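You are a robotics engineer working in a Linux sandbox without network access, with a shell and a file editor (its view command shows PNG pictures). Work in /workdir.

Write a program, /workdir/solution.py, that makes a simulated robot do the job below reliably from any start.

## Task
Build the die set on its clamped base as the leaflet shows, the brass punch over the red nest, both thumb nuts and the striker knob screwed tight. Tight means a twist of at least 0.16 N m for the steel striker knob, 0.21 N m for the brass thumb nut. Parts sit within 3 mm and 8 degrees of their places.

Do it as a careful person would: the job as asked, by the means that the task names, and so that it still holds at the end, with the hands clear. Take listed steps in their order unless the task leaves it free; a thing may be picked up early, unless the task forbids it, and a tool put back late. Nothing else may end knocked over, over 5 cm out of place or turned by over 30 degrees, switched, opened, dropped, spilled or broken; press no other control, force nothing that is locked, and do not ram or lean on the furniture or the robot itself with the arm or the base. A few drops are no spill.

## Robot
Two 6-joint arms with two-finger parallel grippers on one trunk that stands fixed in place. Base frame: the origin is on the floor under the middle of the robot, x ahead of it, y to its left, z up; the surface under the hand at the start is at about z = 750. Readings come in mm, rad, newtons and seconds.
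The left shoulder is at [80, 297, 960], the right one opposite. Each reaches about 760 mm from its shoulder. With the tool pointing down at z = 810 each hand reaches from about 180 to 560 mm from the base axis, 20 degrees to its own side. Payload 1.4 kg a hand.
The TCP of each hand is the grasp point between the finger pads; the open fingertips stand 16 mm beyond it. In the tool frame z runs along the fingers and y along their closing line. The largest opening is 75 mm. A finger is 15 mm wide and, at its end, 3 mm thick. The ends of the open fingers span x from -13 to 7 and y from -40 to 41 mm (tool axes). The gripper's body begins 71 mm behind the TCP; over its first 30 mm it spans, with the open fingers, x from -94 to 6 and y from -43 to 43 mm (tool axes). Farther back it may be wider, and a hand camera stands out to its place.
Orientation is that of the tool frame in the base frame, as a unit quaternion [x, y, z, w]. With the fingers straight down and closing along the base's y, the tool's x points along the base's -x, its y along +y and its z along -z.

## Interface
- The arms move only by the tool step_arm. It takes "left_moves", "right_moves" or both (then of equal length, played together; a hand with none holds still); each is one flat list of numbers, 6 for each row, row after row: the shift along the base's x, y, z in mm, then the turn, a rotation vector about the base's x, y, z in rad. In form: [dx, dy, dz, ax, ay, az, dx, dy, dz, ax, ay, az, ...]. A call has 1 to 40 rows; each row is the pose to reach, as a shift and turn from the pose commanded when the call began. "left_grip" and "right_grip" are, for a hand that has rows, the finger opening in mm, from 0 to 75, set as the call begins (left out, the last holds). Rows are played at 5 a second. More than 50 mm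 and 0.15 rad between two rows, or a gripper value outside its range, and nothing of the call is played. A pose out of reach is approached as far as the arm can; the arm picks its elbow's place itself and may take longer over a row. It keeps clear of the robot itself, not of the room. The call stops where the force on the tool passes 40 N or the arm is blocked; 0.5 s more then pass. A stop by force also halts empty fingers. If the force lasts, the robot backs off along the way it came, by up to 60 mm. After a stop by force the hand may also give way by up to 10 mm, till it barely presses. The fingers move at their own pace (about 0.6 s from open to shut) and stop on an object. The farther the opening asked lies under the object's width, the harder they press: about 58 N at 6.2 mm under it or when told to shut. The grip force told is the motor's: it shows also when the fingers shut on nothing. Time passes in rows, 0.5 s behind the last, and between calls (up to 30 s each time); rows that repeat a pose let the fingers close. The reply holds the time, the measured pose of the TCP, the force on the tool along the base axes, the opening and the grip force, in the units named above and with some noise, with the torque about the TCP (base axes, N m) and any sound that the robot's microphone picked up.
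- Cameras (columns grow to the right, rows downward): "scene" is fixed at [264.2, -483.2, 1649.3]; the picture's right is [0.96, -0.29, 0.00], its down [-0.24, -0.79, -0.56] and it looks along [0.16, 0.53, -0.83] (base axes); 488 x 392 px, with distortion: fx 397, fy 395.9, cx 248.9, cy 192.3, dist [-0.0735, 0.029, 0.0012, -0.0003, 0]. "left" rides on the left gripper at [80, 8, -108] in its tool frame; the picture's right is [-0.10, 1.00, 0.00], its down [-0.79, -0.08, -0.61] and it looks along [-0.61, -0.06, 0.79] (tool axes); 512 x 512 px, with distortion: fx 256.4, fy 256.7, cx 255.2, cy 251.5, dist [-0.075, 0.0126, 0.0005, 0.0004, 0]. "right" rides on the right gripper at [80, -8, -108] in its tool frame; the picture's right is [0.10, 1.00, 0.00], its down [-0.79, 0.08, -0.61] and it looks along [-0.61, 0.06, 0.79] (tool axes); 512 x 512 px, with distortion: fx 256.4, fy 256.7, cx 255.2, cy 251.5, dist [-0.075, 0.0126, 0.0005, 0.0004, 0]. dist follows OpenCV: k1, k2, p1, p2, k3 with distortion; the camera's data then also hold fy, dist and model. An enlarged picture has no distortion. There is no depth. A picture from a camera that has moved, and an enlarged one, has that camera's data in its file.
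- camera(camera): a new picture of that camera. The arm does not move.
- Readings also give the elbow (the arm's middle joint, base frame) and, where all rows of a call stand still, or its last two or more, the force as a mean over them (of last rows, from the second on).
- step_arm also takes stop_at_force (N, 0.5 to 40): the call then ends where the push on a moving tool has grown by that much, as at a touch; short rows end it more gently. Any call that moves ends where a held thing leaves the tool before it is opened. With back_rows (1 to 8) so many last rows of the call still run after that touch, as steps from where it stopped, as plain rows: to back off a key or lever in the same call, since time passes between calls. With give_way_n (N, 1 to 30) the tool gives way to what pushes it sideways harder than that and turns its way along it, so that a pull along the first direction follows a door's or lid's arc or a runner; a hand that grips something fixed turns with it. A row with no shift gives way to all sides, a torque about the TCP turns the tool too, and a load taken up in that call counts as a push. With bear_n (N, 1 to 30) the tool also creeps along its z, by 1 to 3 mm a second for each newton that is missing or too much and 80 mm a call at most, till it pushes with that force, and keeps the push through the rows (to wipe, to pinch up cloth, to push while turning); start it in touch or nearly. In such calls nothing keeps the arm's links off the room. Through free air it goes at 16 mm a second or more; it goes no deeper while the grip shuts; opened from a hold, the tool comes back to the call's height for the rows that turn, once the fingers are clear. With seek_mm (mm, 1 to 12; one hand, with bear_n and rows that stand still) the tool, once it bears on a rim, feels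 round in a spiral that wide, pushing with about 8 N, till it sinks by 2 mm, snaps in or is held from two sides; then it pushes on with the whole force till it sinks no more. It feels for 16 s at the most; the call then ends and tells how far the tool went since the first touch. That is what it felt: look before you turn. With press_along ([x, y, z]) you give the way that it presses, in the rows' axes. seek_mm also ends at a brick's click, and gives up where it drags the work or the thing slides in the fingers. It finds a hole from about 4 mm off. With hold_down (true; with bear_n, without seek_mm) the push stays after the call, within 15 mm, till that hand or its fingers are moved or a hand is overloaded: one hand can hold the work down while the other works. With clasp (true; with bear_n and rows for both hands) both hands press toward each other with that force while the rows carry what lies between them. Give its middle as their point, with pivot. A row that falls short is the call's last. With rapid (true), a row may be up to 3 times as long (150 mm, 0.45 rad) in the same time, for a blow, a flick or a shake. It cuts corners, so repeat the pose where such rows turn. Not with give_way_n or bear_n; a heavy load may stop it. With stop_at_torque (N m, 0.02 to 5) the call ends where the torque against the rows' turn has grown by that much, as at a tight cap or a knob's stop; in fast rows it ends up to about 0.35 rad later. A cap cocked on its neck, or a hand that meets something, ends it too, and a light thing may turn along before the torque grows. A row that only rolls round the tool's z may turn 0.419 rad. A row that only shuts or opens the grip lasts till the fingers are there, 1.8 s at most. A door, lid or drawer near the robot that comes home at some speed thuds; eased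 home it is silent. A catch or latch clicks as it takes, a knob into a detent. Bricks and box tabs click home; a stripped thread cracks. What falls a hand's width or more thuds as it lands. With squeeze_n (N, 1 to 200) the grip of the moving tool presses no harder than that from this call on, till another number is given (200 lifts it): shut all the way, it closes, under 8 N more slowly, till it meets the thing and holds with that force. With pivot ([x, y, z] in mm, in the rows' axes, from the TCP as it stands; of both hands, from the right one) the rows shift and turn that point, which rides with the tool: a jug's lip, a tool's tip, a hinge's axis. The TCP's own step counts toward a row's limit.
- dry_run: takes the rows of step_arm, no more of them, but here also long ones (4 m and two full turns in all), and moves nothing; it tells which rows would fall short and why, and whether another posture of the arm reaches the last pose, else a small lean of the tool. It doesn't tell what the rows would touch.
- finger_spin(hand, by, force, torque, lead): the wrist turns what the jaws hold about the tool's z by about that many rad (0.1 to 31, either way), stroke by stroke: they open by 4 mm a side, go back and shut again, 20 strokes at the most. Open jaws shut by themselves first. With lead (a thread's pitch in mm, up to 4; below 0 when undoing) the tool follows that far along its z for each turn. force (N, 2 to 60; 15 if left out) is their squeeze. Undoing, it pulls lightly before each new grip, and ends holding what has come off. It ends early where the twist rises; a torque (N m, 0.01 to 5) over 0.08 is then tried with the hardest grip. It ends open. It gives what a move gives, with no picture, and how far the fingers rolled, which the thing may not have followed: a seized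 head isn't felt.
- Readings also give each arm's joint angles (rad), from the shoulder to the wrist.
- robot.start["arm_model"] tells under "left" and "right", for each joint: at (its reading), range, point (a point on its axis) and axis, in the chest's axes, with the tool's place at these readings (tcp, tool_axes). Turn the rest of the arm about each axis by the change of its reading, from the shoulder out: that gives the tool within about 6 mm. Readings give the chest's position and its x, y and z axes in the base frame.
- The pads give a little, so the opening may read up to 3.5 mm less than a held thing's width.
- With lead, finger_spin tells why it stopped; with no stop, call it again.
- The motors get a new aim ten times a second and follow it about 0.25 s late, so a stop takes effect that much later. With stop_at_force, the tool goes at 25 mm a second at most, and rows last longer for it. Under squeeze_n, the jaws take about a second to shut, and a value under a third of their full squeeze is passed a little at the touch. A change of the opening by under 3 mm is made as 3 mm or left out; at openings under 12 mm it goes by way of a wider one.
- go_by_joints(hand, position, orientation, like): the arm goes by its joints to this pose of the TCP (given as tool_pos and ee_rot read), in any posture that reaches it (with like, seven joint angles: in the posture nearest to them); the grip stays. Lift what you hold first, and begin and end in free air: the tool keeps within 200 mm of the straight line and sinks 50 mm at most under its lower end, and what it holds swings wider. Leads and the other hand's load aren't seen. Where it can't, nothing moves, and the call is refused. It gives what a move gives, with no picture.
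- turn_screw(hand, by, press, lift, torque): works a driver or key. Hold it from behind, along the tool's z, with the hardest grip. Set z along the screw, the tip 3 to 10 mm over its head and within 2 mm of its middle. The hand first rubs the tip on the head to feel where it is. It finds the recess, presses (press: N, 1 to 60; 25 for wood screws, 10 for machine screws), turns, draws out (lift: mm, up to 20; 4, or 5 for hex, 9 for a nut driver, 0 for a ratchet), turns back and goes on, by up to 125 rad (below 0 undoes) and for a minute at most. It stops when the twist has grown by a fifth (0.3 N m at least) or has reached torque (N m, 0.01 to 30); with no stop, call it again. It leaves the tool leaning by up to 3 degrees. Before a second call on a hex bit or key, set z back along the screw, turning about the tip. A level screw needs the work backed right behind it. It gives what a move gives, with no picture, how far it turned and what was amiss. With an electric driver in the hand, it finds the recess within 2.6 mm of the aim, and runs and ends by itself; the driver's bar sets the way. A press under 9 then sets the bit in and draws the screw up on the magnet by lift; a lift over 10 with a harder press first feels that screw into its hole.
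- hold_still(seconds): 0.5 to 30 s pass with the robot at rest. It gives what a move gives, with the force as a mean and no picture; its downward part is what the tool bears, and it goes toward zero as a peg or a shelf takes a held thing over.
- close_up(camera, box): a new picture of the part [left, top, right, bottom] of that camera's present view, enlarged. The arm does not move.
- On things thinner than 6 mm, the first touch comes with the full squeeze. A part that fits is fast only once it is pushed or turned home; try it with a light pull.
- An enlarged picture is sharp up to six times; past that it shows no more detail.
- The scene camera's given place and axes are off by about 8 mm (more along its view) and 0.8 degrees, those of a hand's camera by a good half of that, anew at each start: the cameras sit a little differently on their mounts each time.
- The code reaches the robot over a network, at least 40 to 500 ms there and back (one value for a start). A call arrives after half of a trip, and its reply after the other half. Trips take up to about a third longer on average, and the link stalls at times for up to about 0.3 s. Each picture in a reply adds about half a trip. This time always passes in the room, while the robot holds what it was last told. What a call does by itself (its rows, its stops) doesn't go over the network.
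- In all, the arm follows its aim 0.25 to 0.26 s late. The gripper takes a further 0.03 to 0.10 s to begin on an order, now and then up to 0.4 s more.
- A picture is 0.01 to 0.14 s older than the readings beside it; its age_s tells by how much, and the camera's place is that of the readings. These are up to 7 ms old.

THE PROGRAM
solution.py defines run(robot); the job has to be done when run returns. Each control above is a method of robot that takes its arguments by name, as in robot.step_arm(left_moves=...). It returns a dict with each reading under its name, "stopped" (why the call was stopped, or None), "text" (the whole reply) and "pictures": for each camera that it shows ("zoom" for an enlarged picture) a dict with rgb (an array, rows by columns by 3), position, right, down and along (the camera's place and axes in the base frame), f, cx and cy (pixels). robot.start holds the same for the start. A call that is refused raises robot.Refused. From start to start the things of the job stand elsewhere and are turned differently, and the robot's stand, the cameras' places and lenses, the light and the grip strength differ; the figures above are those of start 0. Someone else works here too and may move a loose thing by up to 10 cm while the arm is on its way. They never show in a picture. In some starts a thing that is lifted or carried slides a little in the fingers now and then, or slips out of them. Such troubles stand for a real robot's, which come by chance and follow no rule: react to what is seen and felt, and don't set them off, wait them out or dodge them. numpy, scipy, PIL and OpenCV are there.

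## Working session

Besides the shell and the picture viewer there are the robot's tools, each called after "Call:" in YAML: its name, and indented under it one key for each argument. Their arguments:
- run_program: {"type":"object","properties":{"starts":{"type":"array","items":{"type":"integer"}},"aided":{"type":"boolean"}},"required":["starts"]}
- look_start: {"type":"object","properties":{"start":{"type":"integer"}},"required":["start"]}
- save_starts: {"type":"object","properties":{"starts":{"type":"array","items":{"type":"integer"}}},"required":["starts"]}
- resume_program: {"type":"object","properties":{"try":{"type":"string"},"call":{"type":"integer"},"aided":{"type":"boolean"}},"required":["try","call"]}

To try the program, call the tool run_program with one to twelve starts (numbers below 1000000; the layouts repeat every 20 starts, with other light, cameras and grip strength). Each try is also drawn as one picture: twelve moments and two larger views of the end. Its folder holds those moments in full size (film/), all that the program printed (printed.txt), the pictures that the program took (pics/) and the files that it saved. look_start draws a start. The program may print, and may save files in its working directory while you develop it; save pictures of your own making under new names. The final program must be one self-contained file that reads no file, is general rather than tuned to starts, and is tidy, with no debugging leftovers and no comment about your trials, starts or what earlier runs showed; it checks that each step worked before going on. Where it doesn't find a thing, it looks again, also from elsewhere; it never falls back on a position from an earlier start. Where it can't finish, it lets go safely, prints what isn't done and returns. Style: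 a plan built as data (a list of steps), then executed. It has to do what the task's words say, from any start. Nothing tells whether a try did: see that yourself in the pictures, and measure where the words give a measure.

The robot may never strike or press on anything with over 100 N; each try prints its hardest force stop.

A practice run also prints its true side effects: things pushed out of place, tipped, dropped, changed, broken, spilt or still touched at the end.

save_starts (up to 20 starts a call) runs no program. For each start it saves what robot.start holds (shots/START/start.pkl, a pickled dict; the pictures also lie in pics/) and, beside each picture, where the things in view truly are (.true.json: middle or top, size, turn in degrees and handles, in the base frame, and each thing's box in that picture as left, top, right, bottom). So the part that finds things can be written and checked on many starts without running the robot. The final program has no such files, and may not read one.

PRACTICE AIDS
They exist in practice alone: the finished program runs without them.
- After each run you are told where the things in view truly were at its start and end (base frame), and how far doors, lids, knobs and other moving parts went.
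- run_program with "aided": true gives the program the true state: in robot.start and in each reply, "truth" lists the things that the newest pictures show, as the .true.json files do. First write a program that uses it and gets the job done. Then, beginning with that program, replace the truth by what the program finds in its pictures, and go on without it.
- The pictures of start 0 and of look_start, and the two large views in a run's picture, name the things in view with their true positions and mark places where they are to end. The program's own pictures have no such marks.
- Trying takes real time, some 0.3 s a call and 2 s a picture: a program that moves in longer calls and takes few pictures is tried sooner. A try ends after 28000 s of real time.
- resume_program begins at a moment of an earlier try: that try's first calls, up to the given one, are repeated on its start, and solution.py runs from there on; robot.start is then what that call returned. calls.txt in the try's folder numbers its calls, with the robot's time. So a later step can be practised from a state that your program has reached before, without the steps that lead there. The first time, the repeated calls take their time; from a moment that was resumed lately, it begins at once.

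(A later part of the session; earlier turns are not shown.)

```bash
cd /workdir && wc -l src/*.py && cat src/e_scene.py
```

```text
  300 src/a_geometry.py
  215 src/b_vision.py
  189 src/c_things.py
  197 src/d_arm.py
  212 src/e_scene.py
  114 src/g_skills.py
  561 src/h_job.py
   52 src/i_plan.py
 1840 total
# ---------------------------------------------------------------- what is where

OFFSET_DOUBT = np.radians([0.8, 1.0, 1.2, 2.5, 2.5, 2.5])
OFFSET_DRIFT, LOAD_DRIFT = 0.004, 0.008  # rad that an offset changes by over a long move, and for each kg
VIEW_SHIFT, VIEW_TURN = 0.4, 0.12  # mm and degrees that a single view is good for
GOOD_SHARE, GOOD_COUNT = 0.45, 14
FARTHEST = 700.0  # mm ahead; no hand can take what lies beyond
WAYS_TO_LIE = [turn(UP * 2 * np.pi * i / count) @ turn((0, np.radians(lean), 0))
               for lean, count in ((0, 1), (37, 8), (90, 12), (140, 6), (180, 1)) for i in range(count)]

Sighting = namedtuple("Sighting", "pose place worth picture")


def in_sight(point, shift, angle):
    """Doubt about something at a point of the camera's frame: across the line of sight, and along it."""
    return modes(frame(point, turn(swing(UP, unit(point)))), shift, angle)


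def worth(found):
    """The edge points of a fit that were found, less those that were not."""
    return found.count * (2 - 1 / max(found.share, 0.01))


def stands_out(picture, X, part, screens):
    """Whether a picture has a part's colour where it should lie (camera frame), and less of it round about.
    What lies on blue belongs to the tray of another job."""
    middle = apply(X, part.middle)
    inside = apply(X, part.middle + 0.8 * (part.skin - part.middle))
    inside = inside[~hidden(inside, screens)]
    around = apply(frame(middle, turn(swing(UP, unit(middle)))), circle(24) * (part.radius + 3))

    def share(points, colour):
        return picture.sample(picture.project(points), picture.colours[colour]).mean()

    return len(inside) > 0 and share(inside, part.colour) > share(around, part.colour) + 0.3 and share(around, "blue") < 0.5


class Scene:
    """The things' poses and the arms' joint offsets, estimated together by a Kalman filter."""

    def __init__(self, arms, things):
        self.arms, self.things = arms, {thing.name: thing for thing in things}
        self.slots = {item: slice(6 * i, 6 * i + 6) for i, item in enumerate(arms + things)}
        self.spread = np.zeros((6 * len(self.slots),) * 2)
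        self.last_view = {arm: (arm.q, 0.0) for arm in arms}
        for arm in arms:
            self.spread[self.slots[arm], self.slots[arm]] = np.diag(OFFSET_DOUBT ** 2)

    def __getitem__(self, name):
        return self.things[name]

    def standing(self, but=()):
        return [t for t in self.things.values() if t.pose is not None and t not in but]

    def riders(self, thing):
        """All that a thing carries."""
        return [each for t in self.standing() if t.on is thing for each in [t] + self.riders(t)]

    def laden(self, thing):
        """A thing's shapes together with those of its riders."""
        return thing.shapes + [Placed(inv(thing.pose) @ t.pose, t.shapes) for t in self.riders(thing)]

    def put(self, thing, pose, shift, angle, on=None):
        """Believe a thing to be at a pose, within a doubt along its own axes; `on` is what carries it."""
        slot = self.slots[thing]
        self.spread[slot], self.spread[:, slot], thing.pose, thing.on = 0, 0, pose, on
        if on is not None:
            thing.seat = inv(on.pose) @ pose
            link = carry(inv(thing.seat))
            self.spread[slot] = link @ self.spread[self.slots[on]]
            self.spread[:, slot] = self.spread[:, self.slots[on]] @ link.T
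        self.loosen(thing, shift, angle)

    def forget(self, thing):
        for each in [thing] + self.riders(thing):
            each.pose = None

    def loosen(self, thing, shift, angle):
        """Allow that a thing has moved a little, and its riders with it."""
        doubt = np.zeros((len(self.spread), 6))
        for t in [thing] + self.riders(thing):
            doubt[self.slots[t]] = modes(inv(t.pose) @ thing.pose, shift, angle)
        self.spread += doubt @ doubt.T

    def floor(self, point, but=()):
        """The height of what is under a point."""
        P = self.points(but)
        return P[(norm((P - point)[:, :2], axis=1) < 6) & (P[:, 2] < point[2]), 2].max(initial=TABLE)

    def settle(self, part):
        """Lift a stray part that seems a little sunk into what it lies on."""
        sunk = self.floor(apply(part.pose, part.middle), [part]) - apply(part.pose, part.corners)[:, 2].min()
        part.pose = shifted(part.pose, UP * sunk * (0 < sunk < 9))
        self.loosen(part, 3, 0)

    def drift(self, arm):
        """The joint offsets change with posture and load."""
        (q, mass), now = self.last_view[arm], 0.0 if arm.held is None else arm.held.mass
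        change = np.hypot(OFFSET_DRIFT * min(norm(arm.q - q), 1.0) ** 0.75, LOAD_DRIFT * (now - mass))
        self.spread[self.slots[arm], self.slots[arm]] += change ** 2 * np.eye(6)
        self.last_view[arm] = arm.q, now

    def shake(self, arm):
        """Allow that an arm's joint offsets are not what they seemed."""
        self.spread[self.slots[arm], self.slots[arm]] += np.diag((0.3 * OFFSET_DOUBT) ** 2)

    def screens(self, arm, thing):
        """All that can hide a thing from an arm's camera."""
        view, tool = inv(arm.camera()), inv(arm.mount)
        screens = [(tool, hand_shapes(round(arm.width)), 0.6)]
        if arm.held is not None and arm.held is not thing:
            screens.append((tool @ arm.grip, arm.held.shapes, 0.6))
        screens += [(view @ thing.pose @ inv(other.grip), hand_shapes(round(other.width)), 0.6)
                    for other in self.arms if other is not arm and other.held is thing]
        return screens + [(view @ t.pose, t.shapes, -0.6) for t in self.standing(but=[thing] + self.riders(thing))]

    def sight(self, arm, thing, pictures, spotted=False):
        """Fit a thing to pictures and learn from it; False if they don't show it where it should be.
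        If it was just `spotted` by its colours, its place in the view is roughly known, but must fit better."""
        self.drift(arm)
        (T,), (J,) = arm.chain.forward(arm.q + arm.offsets)
        view = inv(T @ arm.mount)
        X = view @ thing.pose
        H = np.zeros((6, len(self.spread)))
        H[:, self.slots[thing]] = carry(X)
        H[:, self.slots[arm]] = -carry(view @ frame(T[:3, 3])) @ J
        loose = modes(inv(arm.mount), VIEW_SHIFT, VIEW_TURN)
        S = H @ self.spread @ H.T + loose @ loose.T
        hint = in_sight(apply(X, thing.middle), (6, 6, 40), 8)
        doubt = np.linalg.inv(np.linalg.inv(S) + spotted * np.linalg.inv(hint @ hint.T))
        found = fit(pictures, X, self.laden(thing), np.linalg.cholesky((doubt + doubt.T) / 2), self.screens(arm, thing))
        if found.share < GOOD_SHARE + 0.07 * spotted or found.count < GOOD_COUNT:
            return False
        gain = self.spread @ H.T @ np.linalg.inv(S)
        change = gain @ twist_of(found.pose @ inv(X))
        self.spread -= gain @ (S - found.doubt @ found.doubt.T) @ gain.T
        for each in self.arms:
            each.offsets = each.offsets + change[self.slots[each]]
        for each in self.standing():
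            each.pose = each.pose @ screws(change[self.slots[each]])[0]
        return True

    def is_hidden(self, arm, thing):
        return len(showing(inv(arm.camera()) @ thing.pose, thing.shapes, self.screens(arm, thing))[0]) < 2 * GOOD_COUNT

    def look(self, arm, thing, spotted=False):
        return self.sight(arm, thing, [self.picture(arm, thing)], spotted)

    def spot(self, arm, thing, view, middle):
        """Pick a level thing out of a wide view by its colours, and make sure of it by its edges."""
        load = [t for t in self.things.values() if t.on is thing]
        others = [apply(t.pose, t.skin)[:, :2] for t in self.standing() if bool(t.width) == bool(thing.width)]
        height, lean = (10, 6) if thing.width else (0.7, 0.15)
        for score, pose in colour_matches(view, arm.camera(), patches_of(thing, load), middle, 220, TABLE):
            if score < 0.5 or any(norm(skin - pose[:2, 3], axis=1).min() < 6 for skin in others):
                continue
            self.put(thing, pose, (50, 50, height), (lean, lean, 12))
            for part in load:
                self.put(part, pose @ part.seat, (1, 1, 0.4), (0.3, 0.3, 0 if part.is_round else 1), thing)
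            picture = self.picture(arm, thing, apply(pose, thing.halo()))
            if self.sight(arm, thing, [picture], spotted=True):
                return picture
            self.forget(thing)
        return None

    def strays(self, arm, part, view):
        """Places where a wide view shows a patch like a part that no known thing accounts for."""
        camera, back = arm.camera(), inv(arm.camera())

        def on_table(uv):
            rays = np.c_[(uv - view.centre) / view.f, np.ones(len(uv))]
            return rays * ((camera[2, 3] - TABLE) / np.maximum(-rays @ camera[2, :3], 0.01))[:, None]

        alike = [(back @ t.pose, t.shapes, 3.0) for t in self.standing() if t.colour == part.colour]
        v, u = np.nonzero(view.colours[part.colour])
        P, mask = on_table(np.c_[u, v]), np.zeros(view.size[::-1], np.uint8)
        mask[v, u] = (norm(P, axis=1) < 520) & ~hidden(P, alike + [(inv(arm.mount), hand_shapes(round(arm.width)), 4.0)])
        for step, size in ((cv2.MORPH_OPEN, 3), (cv2.MORPH_CLOSE, 7)):
            mask = cv2.morphologyEx(mask, step, np.ones((size, size), np.uint8))
        _, _, stats, centres = cv2.connectedComponentsWithStats(mask)
        for area, P in zip(stats[1:, cv2.CC_STAT_AREA], on_table(centres[1:])):
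            ray = np.outer(np.linspace(0.4, 1, 100), P)
            place = ray[np.argmax(np.r_[hidden(ray[:-1], self.screens(arm, part)), True])] - 14 * unit(P)
            if 0.15 < area / (part.width * part.height * (view.f / place[2]) ** 2) < 3.5 and apply(camera, place)[0] < FARTHEST:
                yield apply(camera, place)

    def make_out(self, arm, part, place):
        """A sighting of a round part near a place, whichever way up it lies; None if it isn't there."""
        view, screens = inv(arm.camera()), self.screens(arm, part)
        picture = arm.picture(apply(view, place + part.radius * np.array(box_corners(*[(-1, 1)] * 3))), margin=4)

        def refit(X, angle):
            doubt = np.c_[in_sight(apply(X, part.middle), (4, 4, 10), 0), modes(X @ frame(part.middle), 0, (angle, angle, 0))]
            return fit([picture], X, part.shapes, doubt, screens)

        fits = [refit(view @ frame(place, R) @ frame(-part.middle), 12) for R in WAYS_TO_LIE]
        best = max((refit(found.pose, 6) for found in sorted(fits, key=worth)[-5:]), key=worth)
        pose = arm.camera() @ best.pose
        if part.two_ended and pose[:3, 2] @ (0.3, 0, 1) < 0:
            pose = pose @ about(part.middle, (np.pi, 0, 0))
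        known = any(norm(apply(t.pose, t.middle) - apply(pose, part.middle)) < 12 for t in self.standing([part]) if t.is_round)
        good = best.share > 0.55 and best.count > GOOD_COUNT and stands_out(picture, best.pose, part, screens)
        return Sighting(pose, apply(pose, part.middle), worth(best), picture) if good and not known else None

    def picture(self, arm, thing, *points):
        """An enlarged picture of a thing with its riders, and of further points."""
        corners = [apply(arm.tool() @ arm.grip if t is arm.held else t.pose, t.corners) for t in [thing] + self.riders(thing)]
        return arm.picture(apply(inv(arm.camera()), np.vstack(corners + list(points))))

    def points(self, but=()):
        """Points all over what stands about."""
        return np.vstack([apply(t.pose, t.skin) for t in self.standing(but)])
```

```bash
cd /workdir && cat src/h_job.py src/i_plan.py
```

```text
# ---------------------------------------------------------------- finding things

SWEEP = [(450, 230), (470, 20), (610, 60), (450, -230), (470, -20), (610, -60),
         (600, -250), (340, -150), (450, -400), (600, 250), (340, 150), (450, 400), (340, 360), (340, -360)]
STRAY_RANGE = 300.0  # mm that a fallen part may have rolled
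TWINS = [("red nest", "blue nest"), ("brass punch", "black punch")]  # alike in shape; the first has the warmer colour


class Job:
    """The arms and what is known about the work."""

    def __init__(self, robot):
        self.robot, self.arms = robot, [Arm(robot, "left"), Arm(robot, "right")]
        self.scene = Scene(self.arms, make_things())
        self.red_side = 0  # the sign of x, in the base's frame, of the pocket by the red dot
        self.last_seen = {}

    def other(self, arm):
        return self.arms[arm is self.arms[0]]

    def use(self, arm):
        """Get the other arm out of the way."""
        park(self.other(arm))
        return arm

    def nearer(self, place):
        return self.use(self.arms[int(place[1] < 0)])

    def lose(self, thing, place):
        self.last_seen[thing], thing.on = place[:2].copy(), None
        self.scene.forget(thing)

    def holding(self, part):
        return next((arm for arm in self.arms if arm.held is part), None)


def find(job, things):
    """Look for things where they were last seen, from several sides, and then all over the table."""
    scene, last = job.scene, [job.last_seen[thing] for thing in things if thing in job.last_seen]
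    sweep = sorted(SWEEP, key=lambda place: min((norm(place - seen) for seen in last), default=0))
    for (x, y), aside in [*itertools.product(last, (0, -45, 45)), *itertools.product(sweep, [0])]:
        missing = [thing for thing in things if thing.pose is None]
        if not missing:
            return
        arm = job.nearer((x, y))
        if not face(arm, np.array([x, y, TABLE]), aside):
            continue
        view = arm.view()
        for thing in missing:
            if thing.is_round:
                find_stray(job, arm, thing, view)
            elif picture := scene.spot(arm, thing, view, (x, y)):
                read_colours(job, arm, thing, picture)
    if any(thing.pose is None for thing in things):
        raise Trouble("can't find the " + " or the ".join(thing.name for thing in things if thing.pose is None))


def find_stray(job, arm, part, view):
    """Try the spot under where a round part was lost, and the patches of its colour round about."""
    scene, lost = job.scene, job.last_seen[part]
    places = [np.r_[lost, scene.floor(np.r_[lost, SAFE]) + part.height / 2], *scene.strays(arm, part, view)]
    seen = filter(None, [scene.make_out(arm, part, place) for place in places if norm(place[:2] - lost) < STRAY_RANGE])
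    for sighting in sorted(seen, key=lambda sighting: -sighting.worth)[:2]:
        if study(job, part, sighting.place):
            return


def study(job, part, place):
    """Look at a round part from several sides, till two views agree on how it lies; then at its neighbours."""
    scene, arm, seen = job.scene, job.nearer(place), []
    for aside in (-40, 40, 0, -20, 20, -65, 65):
        if not (face(arm, place, aside, 210) and (new := scene.make_out(arm, part, place))):
            continue
        for old in seen:
            if norm(old.place - new.place) < 10 and old.pose[:3, 2] @ new.pose[:3, 2] > 0.95 and max(old.worth, new.worth) > 38:
                scene.put(part, old.pose, 5, (6, 6, 0))
                if scene.sight(arm, part, [new.picture]):
                    for thing in scene.standing():
                        if not thing.width and norm(thing.pose[:3, 3] - place) < thing.radius + 60:
                            scene.look(arm, thing)
                    scene.settle(part)
                    return True
                scene.forget(part)
        seen.append(new)
        place = max(seen, key=lambda sighting: sighting.worth).place
    return False


def read_colours(job, arm, holder, picture):
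    """Tell the dots apart, and the parts that differ only in colour."""
    scene = job.scene
    if holder.dots:
        job.red_side = np.sign(max(holder.dots, key=lambda dot: warmth(arm, picture, apply(holder.pose, dot)))[0, 0])
    for warm, cold in ((scene[a], scene[b]) for a, b in TWINS):
        if warm.on is holder and cold.on is holder:
            if warmth(arm, picture, apply(warm.pose, warm.core())) < warmth(arm, picture, apply(cold.pose, cold.core())):
                for part, pose in ((warm, cold.pose), (cold, warm.pose)):
                    scene.put(part, pose, (1, 1, 0.4), (0.3, 0.3, 0), holder)


def recover(job, start_afresh):
    """After a trouble: note what has left the fingers, and open empty hands."""
    for arm in job.arms:
        if arm.held is not None and arm.width < SHUT:
            job.lose(arm.held, arm.tool()[:3, 3])
            arm.held = None
        if arm.held is None and arm.opening == 0:
            arm.set_fingers(arm.width + 12)
        if arm.held is not None and start_afresh:
            set_down(job, arm)


def clear_hands(job):
    recover(job, True)
    for arm in job.arms:
        park(arm)


def find_all(job):
    clear_hands(job)
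    find(job, [thing for thing in job.scene.things.values() if not thing.width])


def calibrate(job):
    """Each arm looks at the clamped base from three sides, which tells how its joints truly stand."""
    base = job.scene["base"]
    for arm in reversed(job.arms):
        job.use(arm)
        seen = [face(arm, apply(base.pose, UP * 50), aside, 265) and job.scene.look(arm, base) for aside in (-50, 0, 50)]
        if sum(seen) < 2:
            job.lose(base, base.pose[:3, 3])
            find(job, [base])
            raise Trouble(f"the {arm.side} camera doesn't show the base where it was seen")


# ---------------------------------------------------------------- picking

SQUEEZE = 70.0
TILTS = range(15, 56, 5)
MEETING = np.array([400.0, 0.0, 1010.0])  # where one hand passes a part to the other


def headings_of(part):
    return np.arange(-180, 180, 10) if part.is_round else np.array([0, 180])


def off_the_floor(part, grips):
    """Grips on a stray part, raised by up to 7 mm where the fingertips would touch what it lies on."""
    poses, floor = part.pose @ np.array(grips), apply(part.pose, part.corners)[:, 2].min()
    if part.on is None:
        tips = np.vstack([solid.corners for solid in hand_solids(part.width + 14)[:2]])
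        poses[:, 2, 3] += np.clip(floor + 2.5 - poses[:, 2, 3] - (poses[:, 2, :3] @ tips.T).min(1), 0, 7)
    return inv(part.pose) @ poses


def span_of(part, grip):
    """The part's extent along the fingers' closing line."""
    return np.ptp(part.corners @ grip[:3, 1])


def plan_grip(job, part, goal, gate):
    """The arm and the grip that suit both the place where a part is and the one where it goes, or None.
    A part that has fallen over may be taken by its waist instead, to be handed over."""
    options, (lift, least) = [], (20, 3) if part.on is None else (45, -4)

    def weigh(arm, grips, bonus):
        poses = part.pose @ off_the_floor(part, grips)
        here = ease(arm, job.scene, poses, lift, part.width + 14, [part])
        here = np.where(here > least, here - 23 * np.abs(poses[:, 2, 1]), -np.inf)
        if np.isfinite(here.max()):
            options.append((here.max() + bonus(), arm, inv(part.pose) @ poses[here.argmax()]))

    for arm, tilt, bank in itertools.product(job.arms, TILTS, [0] if part.is_round else (0, 8, -8, 16, -16)):
        grips = np.array([grip_pose(part, heading, tilt, bank) for heading in headings_of(part)])
        weigh(arm, grips, lambda: ease_at_seat(arm, job.scene, part, goal @ grips, gate).max() - 0.04 * abs(tilt - 22))
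    if part.is_round and lean_of(part.pose) > 20:
        for arm, tilt in itertools.product(job.arms, range(70, 311, 10)):
            weigh(arm, [waist_grip(part, heading, tilt) for heading in headings_of(part)],
                  lambda: 4 - 0.01 * abs(tilt - 195) - 0.25 * max(0, abs(tilt - 198) - 65))
    score, arm, grip = max(options, key=lambda option: option[0], default=(-np.inf, None, None))
    return (arm, grip) if score > -10 else None


def plan_any_grip(job, part):
    """Any free grip on a part that lies awkwardly: across it, by its ends, or at worst askew."""
    axis, options = part.pose[:3, 2], []
    along = np.degrees(np.arctan2(axis[1], axis[0])) if part.is_round else yaw_of(part.pose)
    for heading, bank, share in itertools.product(range(0, 360, 15), (0, -20, 20), (0.5, 0.25, 0.75)):
        axes = [part.pose[:3, :3].T @ tool_axes(along + heading, tilt, bank) for tilt in range(-30, 56, 5)]
        across = part.corners @ axes[0][:, 1]
        place = UP * share * part.height
        place += axes[0][:, 1] * ((across.max() + across.min()) / 2 - place @ axes[0][:, 1])
        skew = abs(wrap(np.degrees(np.arcsin(axes[0][2, 1])), 90))
        if np.ptp(across) > 66 or skew > 35:
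            continue
        grips = off_the_floor(part, [frame(place - R @ PAD, R) for R in axes])
        for arm in job.arms:
            here = ease(arm, job.scene, part.pose @ grips, 20, np.ptp(across) + 9, [part])
            options.append((here.max() - 0.2 * skew - 0.05 * abs(bank) - 4 * abs(share - 0.5), arm, grips[here.argmax()]))
    score, arm, grip = max(options, key=lambda option: option[0])
    if score < -8:
        raise Trouble(f"no hand can get at the {part.name}")
    return arm, grip


def make_sure(job, arm, part, with_holder):
    """Look at a part before taking it: someone may have moved it, or its holder."""
    scene, holder = job.scene, part.on
    if with_holder and holder is not None and holder.colour == "wood":
        scene.loosen(holder, (3, 3, 0), (0, 0, 1.5))
        if not scene.look(arm, holder):
            job.lose(holder, holder.pose[:3, 3])
            raise Trouble(f"the {holder.name} isn't where it was")
    if not scene.is_hidden(arm, part) and not scene.look(arm, part):
        if not with_holder:
            make_sure(job, arm, part, True)
            return
        job.lose(part, part.pose[:3, 3])
        raise Trouble(f"the {part.name} isn't where it was")


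def grasp(job, arm, part, grip, side):
    """Come at a part from a side (in its own frame), looking twice, and close the fingers on it."""
    away, opening = unit(side - (side @ grip[:3, 1]) * grip[:3, 1]), arm.width
    outside = (part.corners @ away).max() - (apply(grip, TIP_EDGE) @ away).min() + 4
    make_sure(job, arm, part, True)
    arm.slide(part.pose @ shifted(grip, away * outside))
    make_sure(job, arm, part, False)
    arm.slide(part.pose @ grip, 25, free=False)
    if arm.stopped or (inv(part.pose) @ arm.tool() - grip)[:3, 3] @ away > 4:
        raise Trouble(f"the fingers met something on the way to the {part.name}")
    arm.set_fingers(0, squeeze_n=SQUEEZE)
    if not 0.45 * min(span_of(part, grip), part.width) < arm.width < opening - 4:
        raise Trouble(f"the fingers didn't close on the {part.name}")
    arm.held, arm.grip = part, inv(arm.tool()) @ part.pose
    arm.grip[1, 3] += apply(inv(grip), part.middle)[1] - apply(arm.grip, part.middle)[1]
    part.pose = part.on = None


def pick(job, arm, part, grip, opening):
    top = apply(part.pose, part.corners)[:, 2].max()
    go_over(job.use(arm), raised(arm, part.pose @ grip, max(HOVER, top + 12)), opening=opening)
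    grasp(job, arm, part, grip, part.pose[2, :3])
    arm.slide(raised(arm, arm.tool(), lowest(arm, [arm.tool()]) + 36), 25, free=False)
    see_held(job.scene, arm, [job.scene.picture(arm, part)])


def plan_meeting(job, giver, goal, gate):
    """A pose for a held part at which the other hand can take it the right way round, and that grip."""
    part, taker, options = giver.held, job.other(giver), []
    skin = apply(frame(MEETING) @ inv(giver.grip), np.vstack([solid.skin(4.0) for solid in hand_solids(giver.width)]))
    poses = np.array([frame(MEETING, R) for R in Rotation.random(6000, random_state=0).as_matrix() if R[:, 2] @ taker.outward > 0.35])
    room = np.min([giver.room(poses @ frame(UP * up) @ inv(giver.grip)) for up in (0, -60)], axis=0)
    poses, room = poses[room > 0.1], room[room > 0.1]
    for tilt in TILTS if len(poses) else ():
        grips = np.array([grip_pose(part, heading, tilt) for heading in headings_of(part)])
        there = ease_at_seat(taker, job.scene, part, goal @ grips, gate).max()
        free = np.min([clearance(frame(MEETING + UP * up) @ grips, part.width + 12, skin, 1.0) for up in (0, 15, 45, 90)], axis=0)
        for i in np.flatnonzero((free > 2) & (free > free.max() - 1.5) & (there > -4)):
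            both = np.min([room] + [taker.room(poses @ shifted(grips[i], UP * up)) for up in (0, 110)], axis=0)
            if both.max() > 0.1:
                options.append((there + 1.5 * min(free[i], 7) + 14 * min(both.max(), 0.4), poses[both.argmax()], grips[i]))
    if not options:
        raise Trouble(f"the {part.name} can't be put in place as it lies in the fingers")
    return max(options, key=lambda option: option[0])[1:]


def hand_over(job, giver, goal, gate):
    """Pass a part that lies the wrong way in one hand to the other."""
    part, taker = giver.held, job.other(giver)
    pose, grip = plan_meeting(job, giver, goal, gate)
    back = np.array([shifted(pose @ frame(UP * -60) @ inv(giver.grip), giver.outward * d) for d in range(0, 201, 20)])
    go_over(giver, back[np.argmin(np.r_[giver.room(back[1:]) > 0.1, False])])
    go_over(taker, pose @ shifted(grip, UP * 110), opening=part.width + 12)
    for up in (-60, 0):
        giver.slide(pose @ frame(UP * up) @ inv(giver.grip), 70)
    see_held(job.scene, giver, [job.scene.picture(giver, part)])
    job.scene.put(part, giver.tool() @ giver.grip, 7, (3, 3, 0))
    try:
        taker.slide(part.pose @ shifted(grip, UP * 50))
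        grasp(job, taker, part, grip, UP)
        giver.held = None
    finally:
        empty, away = (taker, pose[:3, 2]) if giver.held else (giver, -giver.tool()[:3, 2])
        part.pose = None
        empty.set_fingers(part.width + 14)
        empty.slide(shifted(empty.tool(), 35 * away), 30, free=False)
        empty.slide(shifted(empty.tool(), 45 * away + 50 * empty.outward), 70, free=False)
    see_held(job.scene, job.use(taker), [job.scene.picture(taker, part)])
    return taker


# ---------------------------------------------------------------- placing

Seat = namedtuple("Seat", "onto x z gates")  # `gates` are the heights over the seat at which a part has to enter
AIMS = 12
THREAD, FIRST_TURN = 7.5, 30  # how far over its seat a part's thread begins, and the degrees that catch it


def seat_pose(job, seat):
    return frame((seat.x * job.red_side, 0, seat.z))


class Way:
    """The straight way down to a seat for the part in a hand."""

    def __init__(self, scene, arm, onto, seat):
        self.scene, self.arm, self.onto, self.seat = scene, arm, onto, seat
        self.aside, self.trim = np.zeros(3), np.zeros(3)  # where it aims, and what makes up for the arm's misses
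< truncated lines 310-319 >
...   scene, arm, part = self.scene, self.arm, self.arm.held
        for _ in range(3):
            if part.is_round:
                entry = apply(self.onto.pose @ self.seat, UP * max(0, up - 12))
                pictures = [scene.picture(arm, self.onto), scene.picture(arm, part, entry)]
            else:
                pictures = [scene.picture(arm, self.onto, apply(arm.tool() @ arm.grip, part.corners))]
            unseen = self.onto if see_held(scene, arm, pictures) else part
            if unseen is self.onto and scene.sight(arm, self.onto, pictures):
                return
            scene.shake(arm)
        raise Trouble(f"the {unseen.name} doesn't show where it should be")

    def aim(self, gate, attempt):
        """Come down to just above a gate. Later attempts aim aside, most along the line of sight."""
        self.aside = np.zeros(3)
        self.arm.slide(self.goal(gate + 6), 30, free=False)
        self.look(gate)
        across = self.onto.pose[:3, :3].T @ self.arm.tool()[:3, 1]
        radius, angle = 0.3 * max(0, attempt - 1), 2.4 * attempt
        self.aside = radius * (np.cos(angle) * np.cross(across, UP) + 0.4 * np.sin(angle) * across)
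        for up in (3.5, 2, 1.5, 1.5):
            self.arm.slide(self.goal(gate + up), 25, free=False)
            error = self.miss() - self.aside - UP * (gate + up)
            self.trim = np.clip(self.trim - 0.6 * error, -4, 4)
            if up < 3 and norm(error[:2]) < 0.7:
                break

    def down(self, up):
        """Lower the part; False if something holds it up."""
        done = self.arm.slide(self.goal(up), 25, free=False)
        lag, push = self.miss()[2] - up, self.arm.force[2] + self.arm.weight()
        return done and lag < 3.5 and (lag < 1.5 or push < 9)

    def enter(self, gate):
        """Aim, and feel whether the part goes in; if not, lift it and aim again."""
        for attempt in range(AIMS):
            self.aim(gate, attempt)
            if all(self.down(gate - depth) for depth in (1.5, 4, 8)):
                return
        raise Trouble(f"the {self.arm.held.name} doesn't go in")

    def catch(self):
        """Press the part onto its thread and turn it a little; True if it then stays under a light pull."""
        for yaws, up in (([0, 0, 0], -1), ([0, 0, 0], -4), (np.linspace(0, -FIRST_TURN, 7), -4)):
            self.arm.follow(self.arm.postures([self.goal(THREAD + up, yaw) for yaw in yaws]), free=False)
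        pressed = self.miss()[2]
        self.arm.slide(self.goal(pressed + 8.5, -FIRST_TURN), 20, free=False)
        caught = self.miss()[2] < pressed + 4
        if caught:
            self.arm.slide(self.goal(pressed + 1.5, -FIRST_TURN), 20, free=False)
        return caught


def approach(job, arm, seat, yaws=(0,)):
    """Bring the part over its seat, turned so that the hand has the most room, also for further `yaws`."""
    scene, part, onto = job.scene, arm.held, job.scene[seat.onto]
    turns = np.array([seat_pose(job, seat) @ flat(0, 0, 0, yaw) for yaw in headings_of(part)])
    poses = [onto.pose @ turns @ flat(0, 0, 0, yaw) @ inv(arm.grip) for yaw in yaws]
    scores = np.min([ease_at_seat(arm, scene, part, each, seat.gates[0]) for each in poses], axis=0)
    scores -= 8 * np.nan_to_num(np.abs(arm.postures(poses[0]) - arm.postures(poses[-1]))[:, :5].max(1))
    if scores.max() < -8:
        return approach(job, hand_over(job, arm, onto.pose @ turns[0], seat.gates[0]), seat, yaws)
    way = Way(scene, arm, onto, turns[scores.argmax()])
    go_over(arm, shifted(way.goal(seat.gates[0] + 14), onto.pose[:3, 1] * (0 if part.is_round else -45)))
    way.look(seat.gates[0])
    if not part.is_round:
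        arm.slide(way.goal(seat.gates[0] + 10), 50)
    return way


def let_go(arm):
    width, arm.held = arm.width, None
    arm.set_fingers(width + 10)
    arm.slide(shifted(arm.tool(), UP * 30), 30, free=False)


def release(way, up):
    """Let go of the part, which is about `up` over its seat."""
    part, pose = way.arm.held, way.onto.pose @ frame(way.seat[:3, 3] + UP * up)
    way.scene.put(part, pose, (0.5, 0.5, 2), (1, 1, 0 if part.is_round else 0.5), way.onto)
    let_go(way.arm)


def set_down(job, arm):
    """Put what a hand holds on a free spot of the table, standing or lying."""
    scene, part, base = job.scene, arm.held, job.scene["base"]
    tilt = min(range(-30, 46), key=lambda t: abs(wrap(lean_of(tool_axes(0, t) @ arm.grip[:3, :3]), 90)))
    low = np.vstack([hand_corners(arm.width + 10), apply(arm.grip, part.corners)]) @ tool_axes(0, tilt)[2]
    poses = np.array([frame((x, 0, TABLE - low.min()) + y * arm.outward, tool_axes(heading, tilt))
                      for x in range(340, 581, 40) for y in range(0, 321, 40) for heading in range(-90, 91, 45)])
    points = scene.points()
    free = [norm((points - apply(T @ arm.grip, part.middle))[:, :2], axis=1).min() - part.radius for T in poses]
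    pose = poses[np.argmax(ease(arm, scene, poses, 45, arm.width + 10, []) + 0.5 * np.minimum(free, 30))]
    way = Way(scene, job.use(arm), base, inv(base.pose) @ pose @ arm.grip)
    go_over(arm, way.goal(20))
    all(way.down(up) for up in (8, 4, 1, -2, -5))
    job.lose(part, pose[:3, 3])
    let_go(arm)


def measure(job, arm, part, seat):
    """How far a part is seen to stand from its seat, or None if it doesn't show there."""
    scene, onto = job.scene, job.scene[seat.onto]
    for aside in (None, 0, -50, 50):
        if aside is None or face(arm, part.pose[:3, 3], aside, 220):
            if scene.look(arm, onto) and scene.look(arm, part):
                return (inv(onto.pose) @ part.pose)[:3, 3] - seat_pose(job, seat)[:3, 3]
    return None


def fell_in_place(job, part, goal, onto):
    """Whether a part that was lost near its seat shows there from two sides."""
    if part.on is not None or norm(job.last_seen[part] - goal[:2, 3]) > 50:
        return False
    arm = job.nearer(goal[:3, 3])
    job.scene.put(part, goal, (1, 1, 5), (2, 2, 0 if part.is_round else 0.5), onto)
    if all(face(arm, goal[:3, 3], aside, 220) and job.scene.look(arm, part, spotted=True) for aside in (-30, 30)):
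        return True
    job.lose(part, goal[:3, 3])
    return False


def fetch(job, part, seat):
    """The arm that holds a part, after finding and picking it if need be."""
    arm, onto = job.holding(part), job.scene[seat.onto]
    if arm is None:
        if part.pose is None and not fell_in_place(job, part, onto.pose @ seat_pose(job, seat), onto):
            find(job, [part.on or part])
        plan = plan_grip(job, part, onto.pose @ seat_pose(job, seat), seat.gates[0])
        arm, grip = plan or plan_any_grip(job, part)
        pick(job, arm, part, grip, part.width + 14 if plan else span_of(part, grip) + 9)
        if not plan:
            set_down(job, arm)
            raise Trouble(f"the {part.name} had to be moved into the open")
    return arm


def put_in(job, name, seat):
    part = job.scene[name]
    way = approach(job, fetch(job, part, seat), seat)
    for gate in seat.gates:
        way.enter(gate)
    for up in (2.5, -1, -3):
        if not way.down(up):
            break
    if way.miss()[2] > min(8, seat.gates[-1] / 2):
        raise Trouble(f"the {name} sticks above its place")
    release(way, 0)
    miss = measure(job, way.arm, part, seat)
    if miss is None:
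        job.lose(part, part.pose[:3, 3])
    if miss is None or norm(miss) > 2.8:
        raise Trouble(f"the {name} isn't in its place")


# ---------------------------------------------------------------- screwing

PITCH, LONGEST_STROKE = 1.25, 170


def free_span(arm, scene, part, pose, lift):
    """The widest range of turns about the part's axis, in degrees, that leaves a tool pose reachable and clear."""
    angles = np.arange(-270, 271, 10)
    poses = np.array([about(part.pose[:3, 3], UP * np.radians(a)) @ pose for a in angles])
    postures = arm.postures(poses)
    good = np.minimum(arm.chain.room(postures), arm.room([shifted(T, UP * lift) for T in poses])) > 0.09
    good[1:] &= np.nan_to_num(np.abs(np.diff(postures, axis=0)).max(1)) < 0.5
    good[good] = clearance(poses[good], part.width + 10, scene.points([part])) > 3
    runs = [list(run) for ok, run in itertools.groupby(range(len(angles)), good.__getitem__) if ok]
    run = max(runs, key=len, default=[len(angles) // 2])
    middle, half = angles[run].mean(), min(np.ptp(angles[run]), LONGEST_STROKE) / 2
    return middle - half, middle + half


def swing_round(arm, axis, pose, start, end, rate, sink=0.0, **options):
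    """Turn a tool pose about an upright axis at `rate` degrees a second, sinking by some mm a turn."""
    angles = np.linspace(start, end, max(2, int(np.ceil(abs(end - start) * 5 / rate))) + 1)[1:]
    poses = [shifted(about(axis, UP * np.radians(a)) @ pose, UP * sink * (a - start) / 360) for a in angles]
    return arm.follow(arm.postures(poses), free=False, **options)


def start_thread(job, name, seat):
    """Set a threaded part onto its thread, and turn it till that has caught."""
    part, gate = job.scene[name], seat.gates[0]
    way = approach(job, fetch(job, part, seat), seat, (0, -FIRST_TURN))
    for attempt in range(AIMS):
        way.aim(gate, attempt)
        if all(way.down(up) for up in np.arange(gate - 1.5, THREAD, -2.5)) and way.catch():
            break
    else:
        raise Trouble(f"the {name} doesn't take its thread")
    release(way, THREAD)
    miss = measure(job, way.arm, part, seat)
    if miss is None:
        job.lose(part, part.pose[:3, 3])
    if miss is None or norm(miss[:2]) > 1.5 or lean_of(part.pose) > 5:
        raise Trouble(f"the {name} doesn't stand on its thread")


def tighten(job, name, seat, torque):
    """Turn a part down stroke by stroke till it stops, and then takes well over `torque` twice running."""
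    scene, part, onto = job.scene, job.scene[name], job.scene[seat.onto]

    def axis():
        return apply(onto.pose, seat_pose(job, seat)[:3, 3])

    def hold(tilt, angle=0.0, up=0.0):
        return frame(axis() + UP * (height + up)) @ grip_pose(part, angle, tilt)

    height = np.clip(part.pose[2, 3] - axis()[2], 0, THREAD)
    options = [(free_span(arm, scene, part, hold(tilt), 4), tilt, arm) for arm in job.arms for tilt in range(15, 41, 5)]
    (low, high), tilt, arm = max(options, key=lambda o: o[0][1] - o[0][0] - 1.5 * abs(o[1] - 20))
    middle = at = (low + high) / 2
    opening, stops = part.width + 10, 0
    go_over(job.use(arm), hold(tilt, at, part.height + 3), opening=opening)
    if measure(job, arm, part, seat) is None:
        raise Trouble(f"the {name} doesn't show on its thread")
    arm.slide(hold(tilt, at, part.height + 3))
    arm.slide(hold(tilt, at), 25, free=False)
    for stroke in range(40):
        start = high - 15 * stops
        swing_round(arm, axis(), hold(tilt), at, start, 50, opening=opening)
        if stroke % 6 == 0:
            scene.look(arm, onto)
            arm.slide(hold(tilt, start), 25, free=False)
        arm.set_fingers(0, squeeze_n=SQUEEZE if stops else 30)
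        if abs(arm.width - part.width) > 5:
            raise Trouble(f"the fingers didn't close on the {name}")
        rate, limit = (10, 1.7 * torque) if stops else (30 if height < 1.5 else 45, torque)
        through = swing_round(arm, axis(), hold(tilt), start, low, rate, PITCH, stop_at_torque=limit)
        at = start + np.degrees(turn_of(arm.tool()[:3, :3] @ hold(tilt, start)[:3, :3].T)[2])
        arm.set_fingers(opening)
        height = max(0.0, height - PITCH * (start - at) / 360)
        scene.put(part, onto.pose @ seat_pose(job, seat) @ frame(UP * height), (0.3, 0.3, 1.5), 0.3, onto)
        stops = 0 if through else 1 if start - at > 35 else stops + 1
        if stops == 3:
            break
    swing_round(arm, axis(), hold(tilt), at, middle, 40, opening=opening + 4)
    arm.slide(shifted(arm.tool(), UP * 25), 30, free=False)
    miss = measure(job, arm, part, seat)
    if stops < 3 or miss is None or miss[2] > 2:
        raise Trouble(f"the {name} doesn't come tight on its seat")
# ---------------------------------------------------------------- the plan

Step = namedtuple("Step", "words skill arguments")

RED, BLUE, ONE_POST, OTHER_POST = POCKET_X, -POCKET_X, POST_X, -POST_X  # along the base, toward the red dot
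NUT_TORQUE, KNOB_TORQUE = 0.21, 0.16
FIRST_NUT, SECOND_NUT = Seat("base", ONE_POST, 118, (16,)), Seat("base", OTHER_POST, 118, (16,))
KNOB = Seat("green plate", 0, 2, (8,))

PLAN = [
    Step("find the base and the parts", find_all, ()),
    Step("take the measure of the arms", calibrate, ()),
    Step("red nest in the pocket by the red dot", put_in, ("red nest", Seat("base", RED, 10, (8,)))),
    Step("blue nest in the pocket by the blue dot", put_in, ("blue nest", Seat("base", BLUE, 10, (8,)))),
    Step("first spring on its post", put_in, ("first spring", Seat("base", ONE_POST, 18, (116, 98)))),
    Step("second spring on its post", put_in, ("second spring", Seat("base", OTHER_POST, 18, (116, 98)))),
    Step("first bush on its spring", put_in, ("first bush", Seat("base", ONE_POST, 78, (56, 38)))),
    Step("second bush on its spring", put_in, ("second bush", Seat("base", OTHER_POST, 78, (56, 38)))),
    Step("silver plate on the bushes", put_in, ("silver plate", Seat("base", 0, 86, (48, 22)))),
    Step("brass punch over the red nest", put_in, ("brass punch", Seat("silver plate", RED, -16, (28,)))),
    Step("black punch over the blue nest", put_in, ("black punch", Seat("silver plate", BLUE, -16, (28,)))),
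    Step("green plate on the posts", put_in, ("green plate", Seat("base", 0, 108, (26, 8)))),
    Step("first thumb nut on its post", start_thread, ("first nut", FIRST_NUT)),
    Step("first thumb nut tight", tighten, ("first nut", FIRST_NUT, NUT_TORQUE)),
    Step("second thumb nut on its post", start_thread, ("second nut", SECOND_NUT)),
    Step("second thumb nut tight", tighten, ("second nut", SECOND_NUT, NUT_TORQUE)),
    Step("striker knob in the green plate", start_thread, ("knob", KNOB)),
    Step("striker knob tight", tighten, ("knob", KNOB, KNOB_TORQUE)),
]
ATTEMPTS = 8


def carry_out(job, step):
    """Try a step till it works. If the same trouble comes twice running, the part is set down and taken anew."""
    troubles = []
    while len(troubles) < ATTEMPTS:
        try:
            if troubles:
                recover(job, troubles[-1] in troubles[-2:-1])
            step.skill(job, *step.arguments)
            return True
        except (Trouble, job.robot.Refused) as trouble:
            print(step.words + ":", *trouble.args)
            troubles.append(trouble.args[:1])
    return False


def run(robot):
    job = Job(robot)
    left = list(itertools.dropwhile(lambda step: carry_out(job, step), PLAN))
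    carry_out(job, Step("hands clear", clear_hands, ()))
    print("Not done: " + "; ".join(step.words for step in left) if left else "The die set is built.")
```

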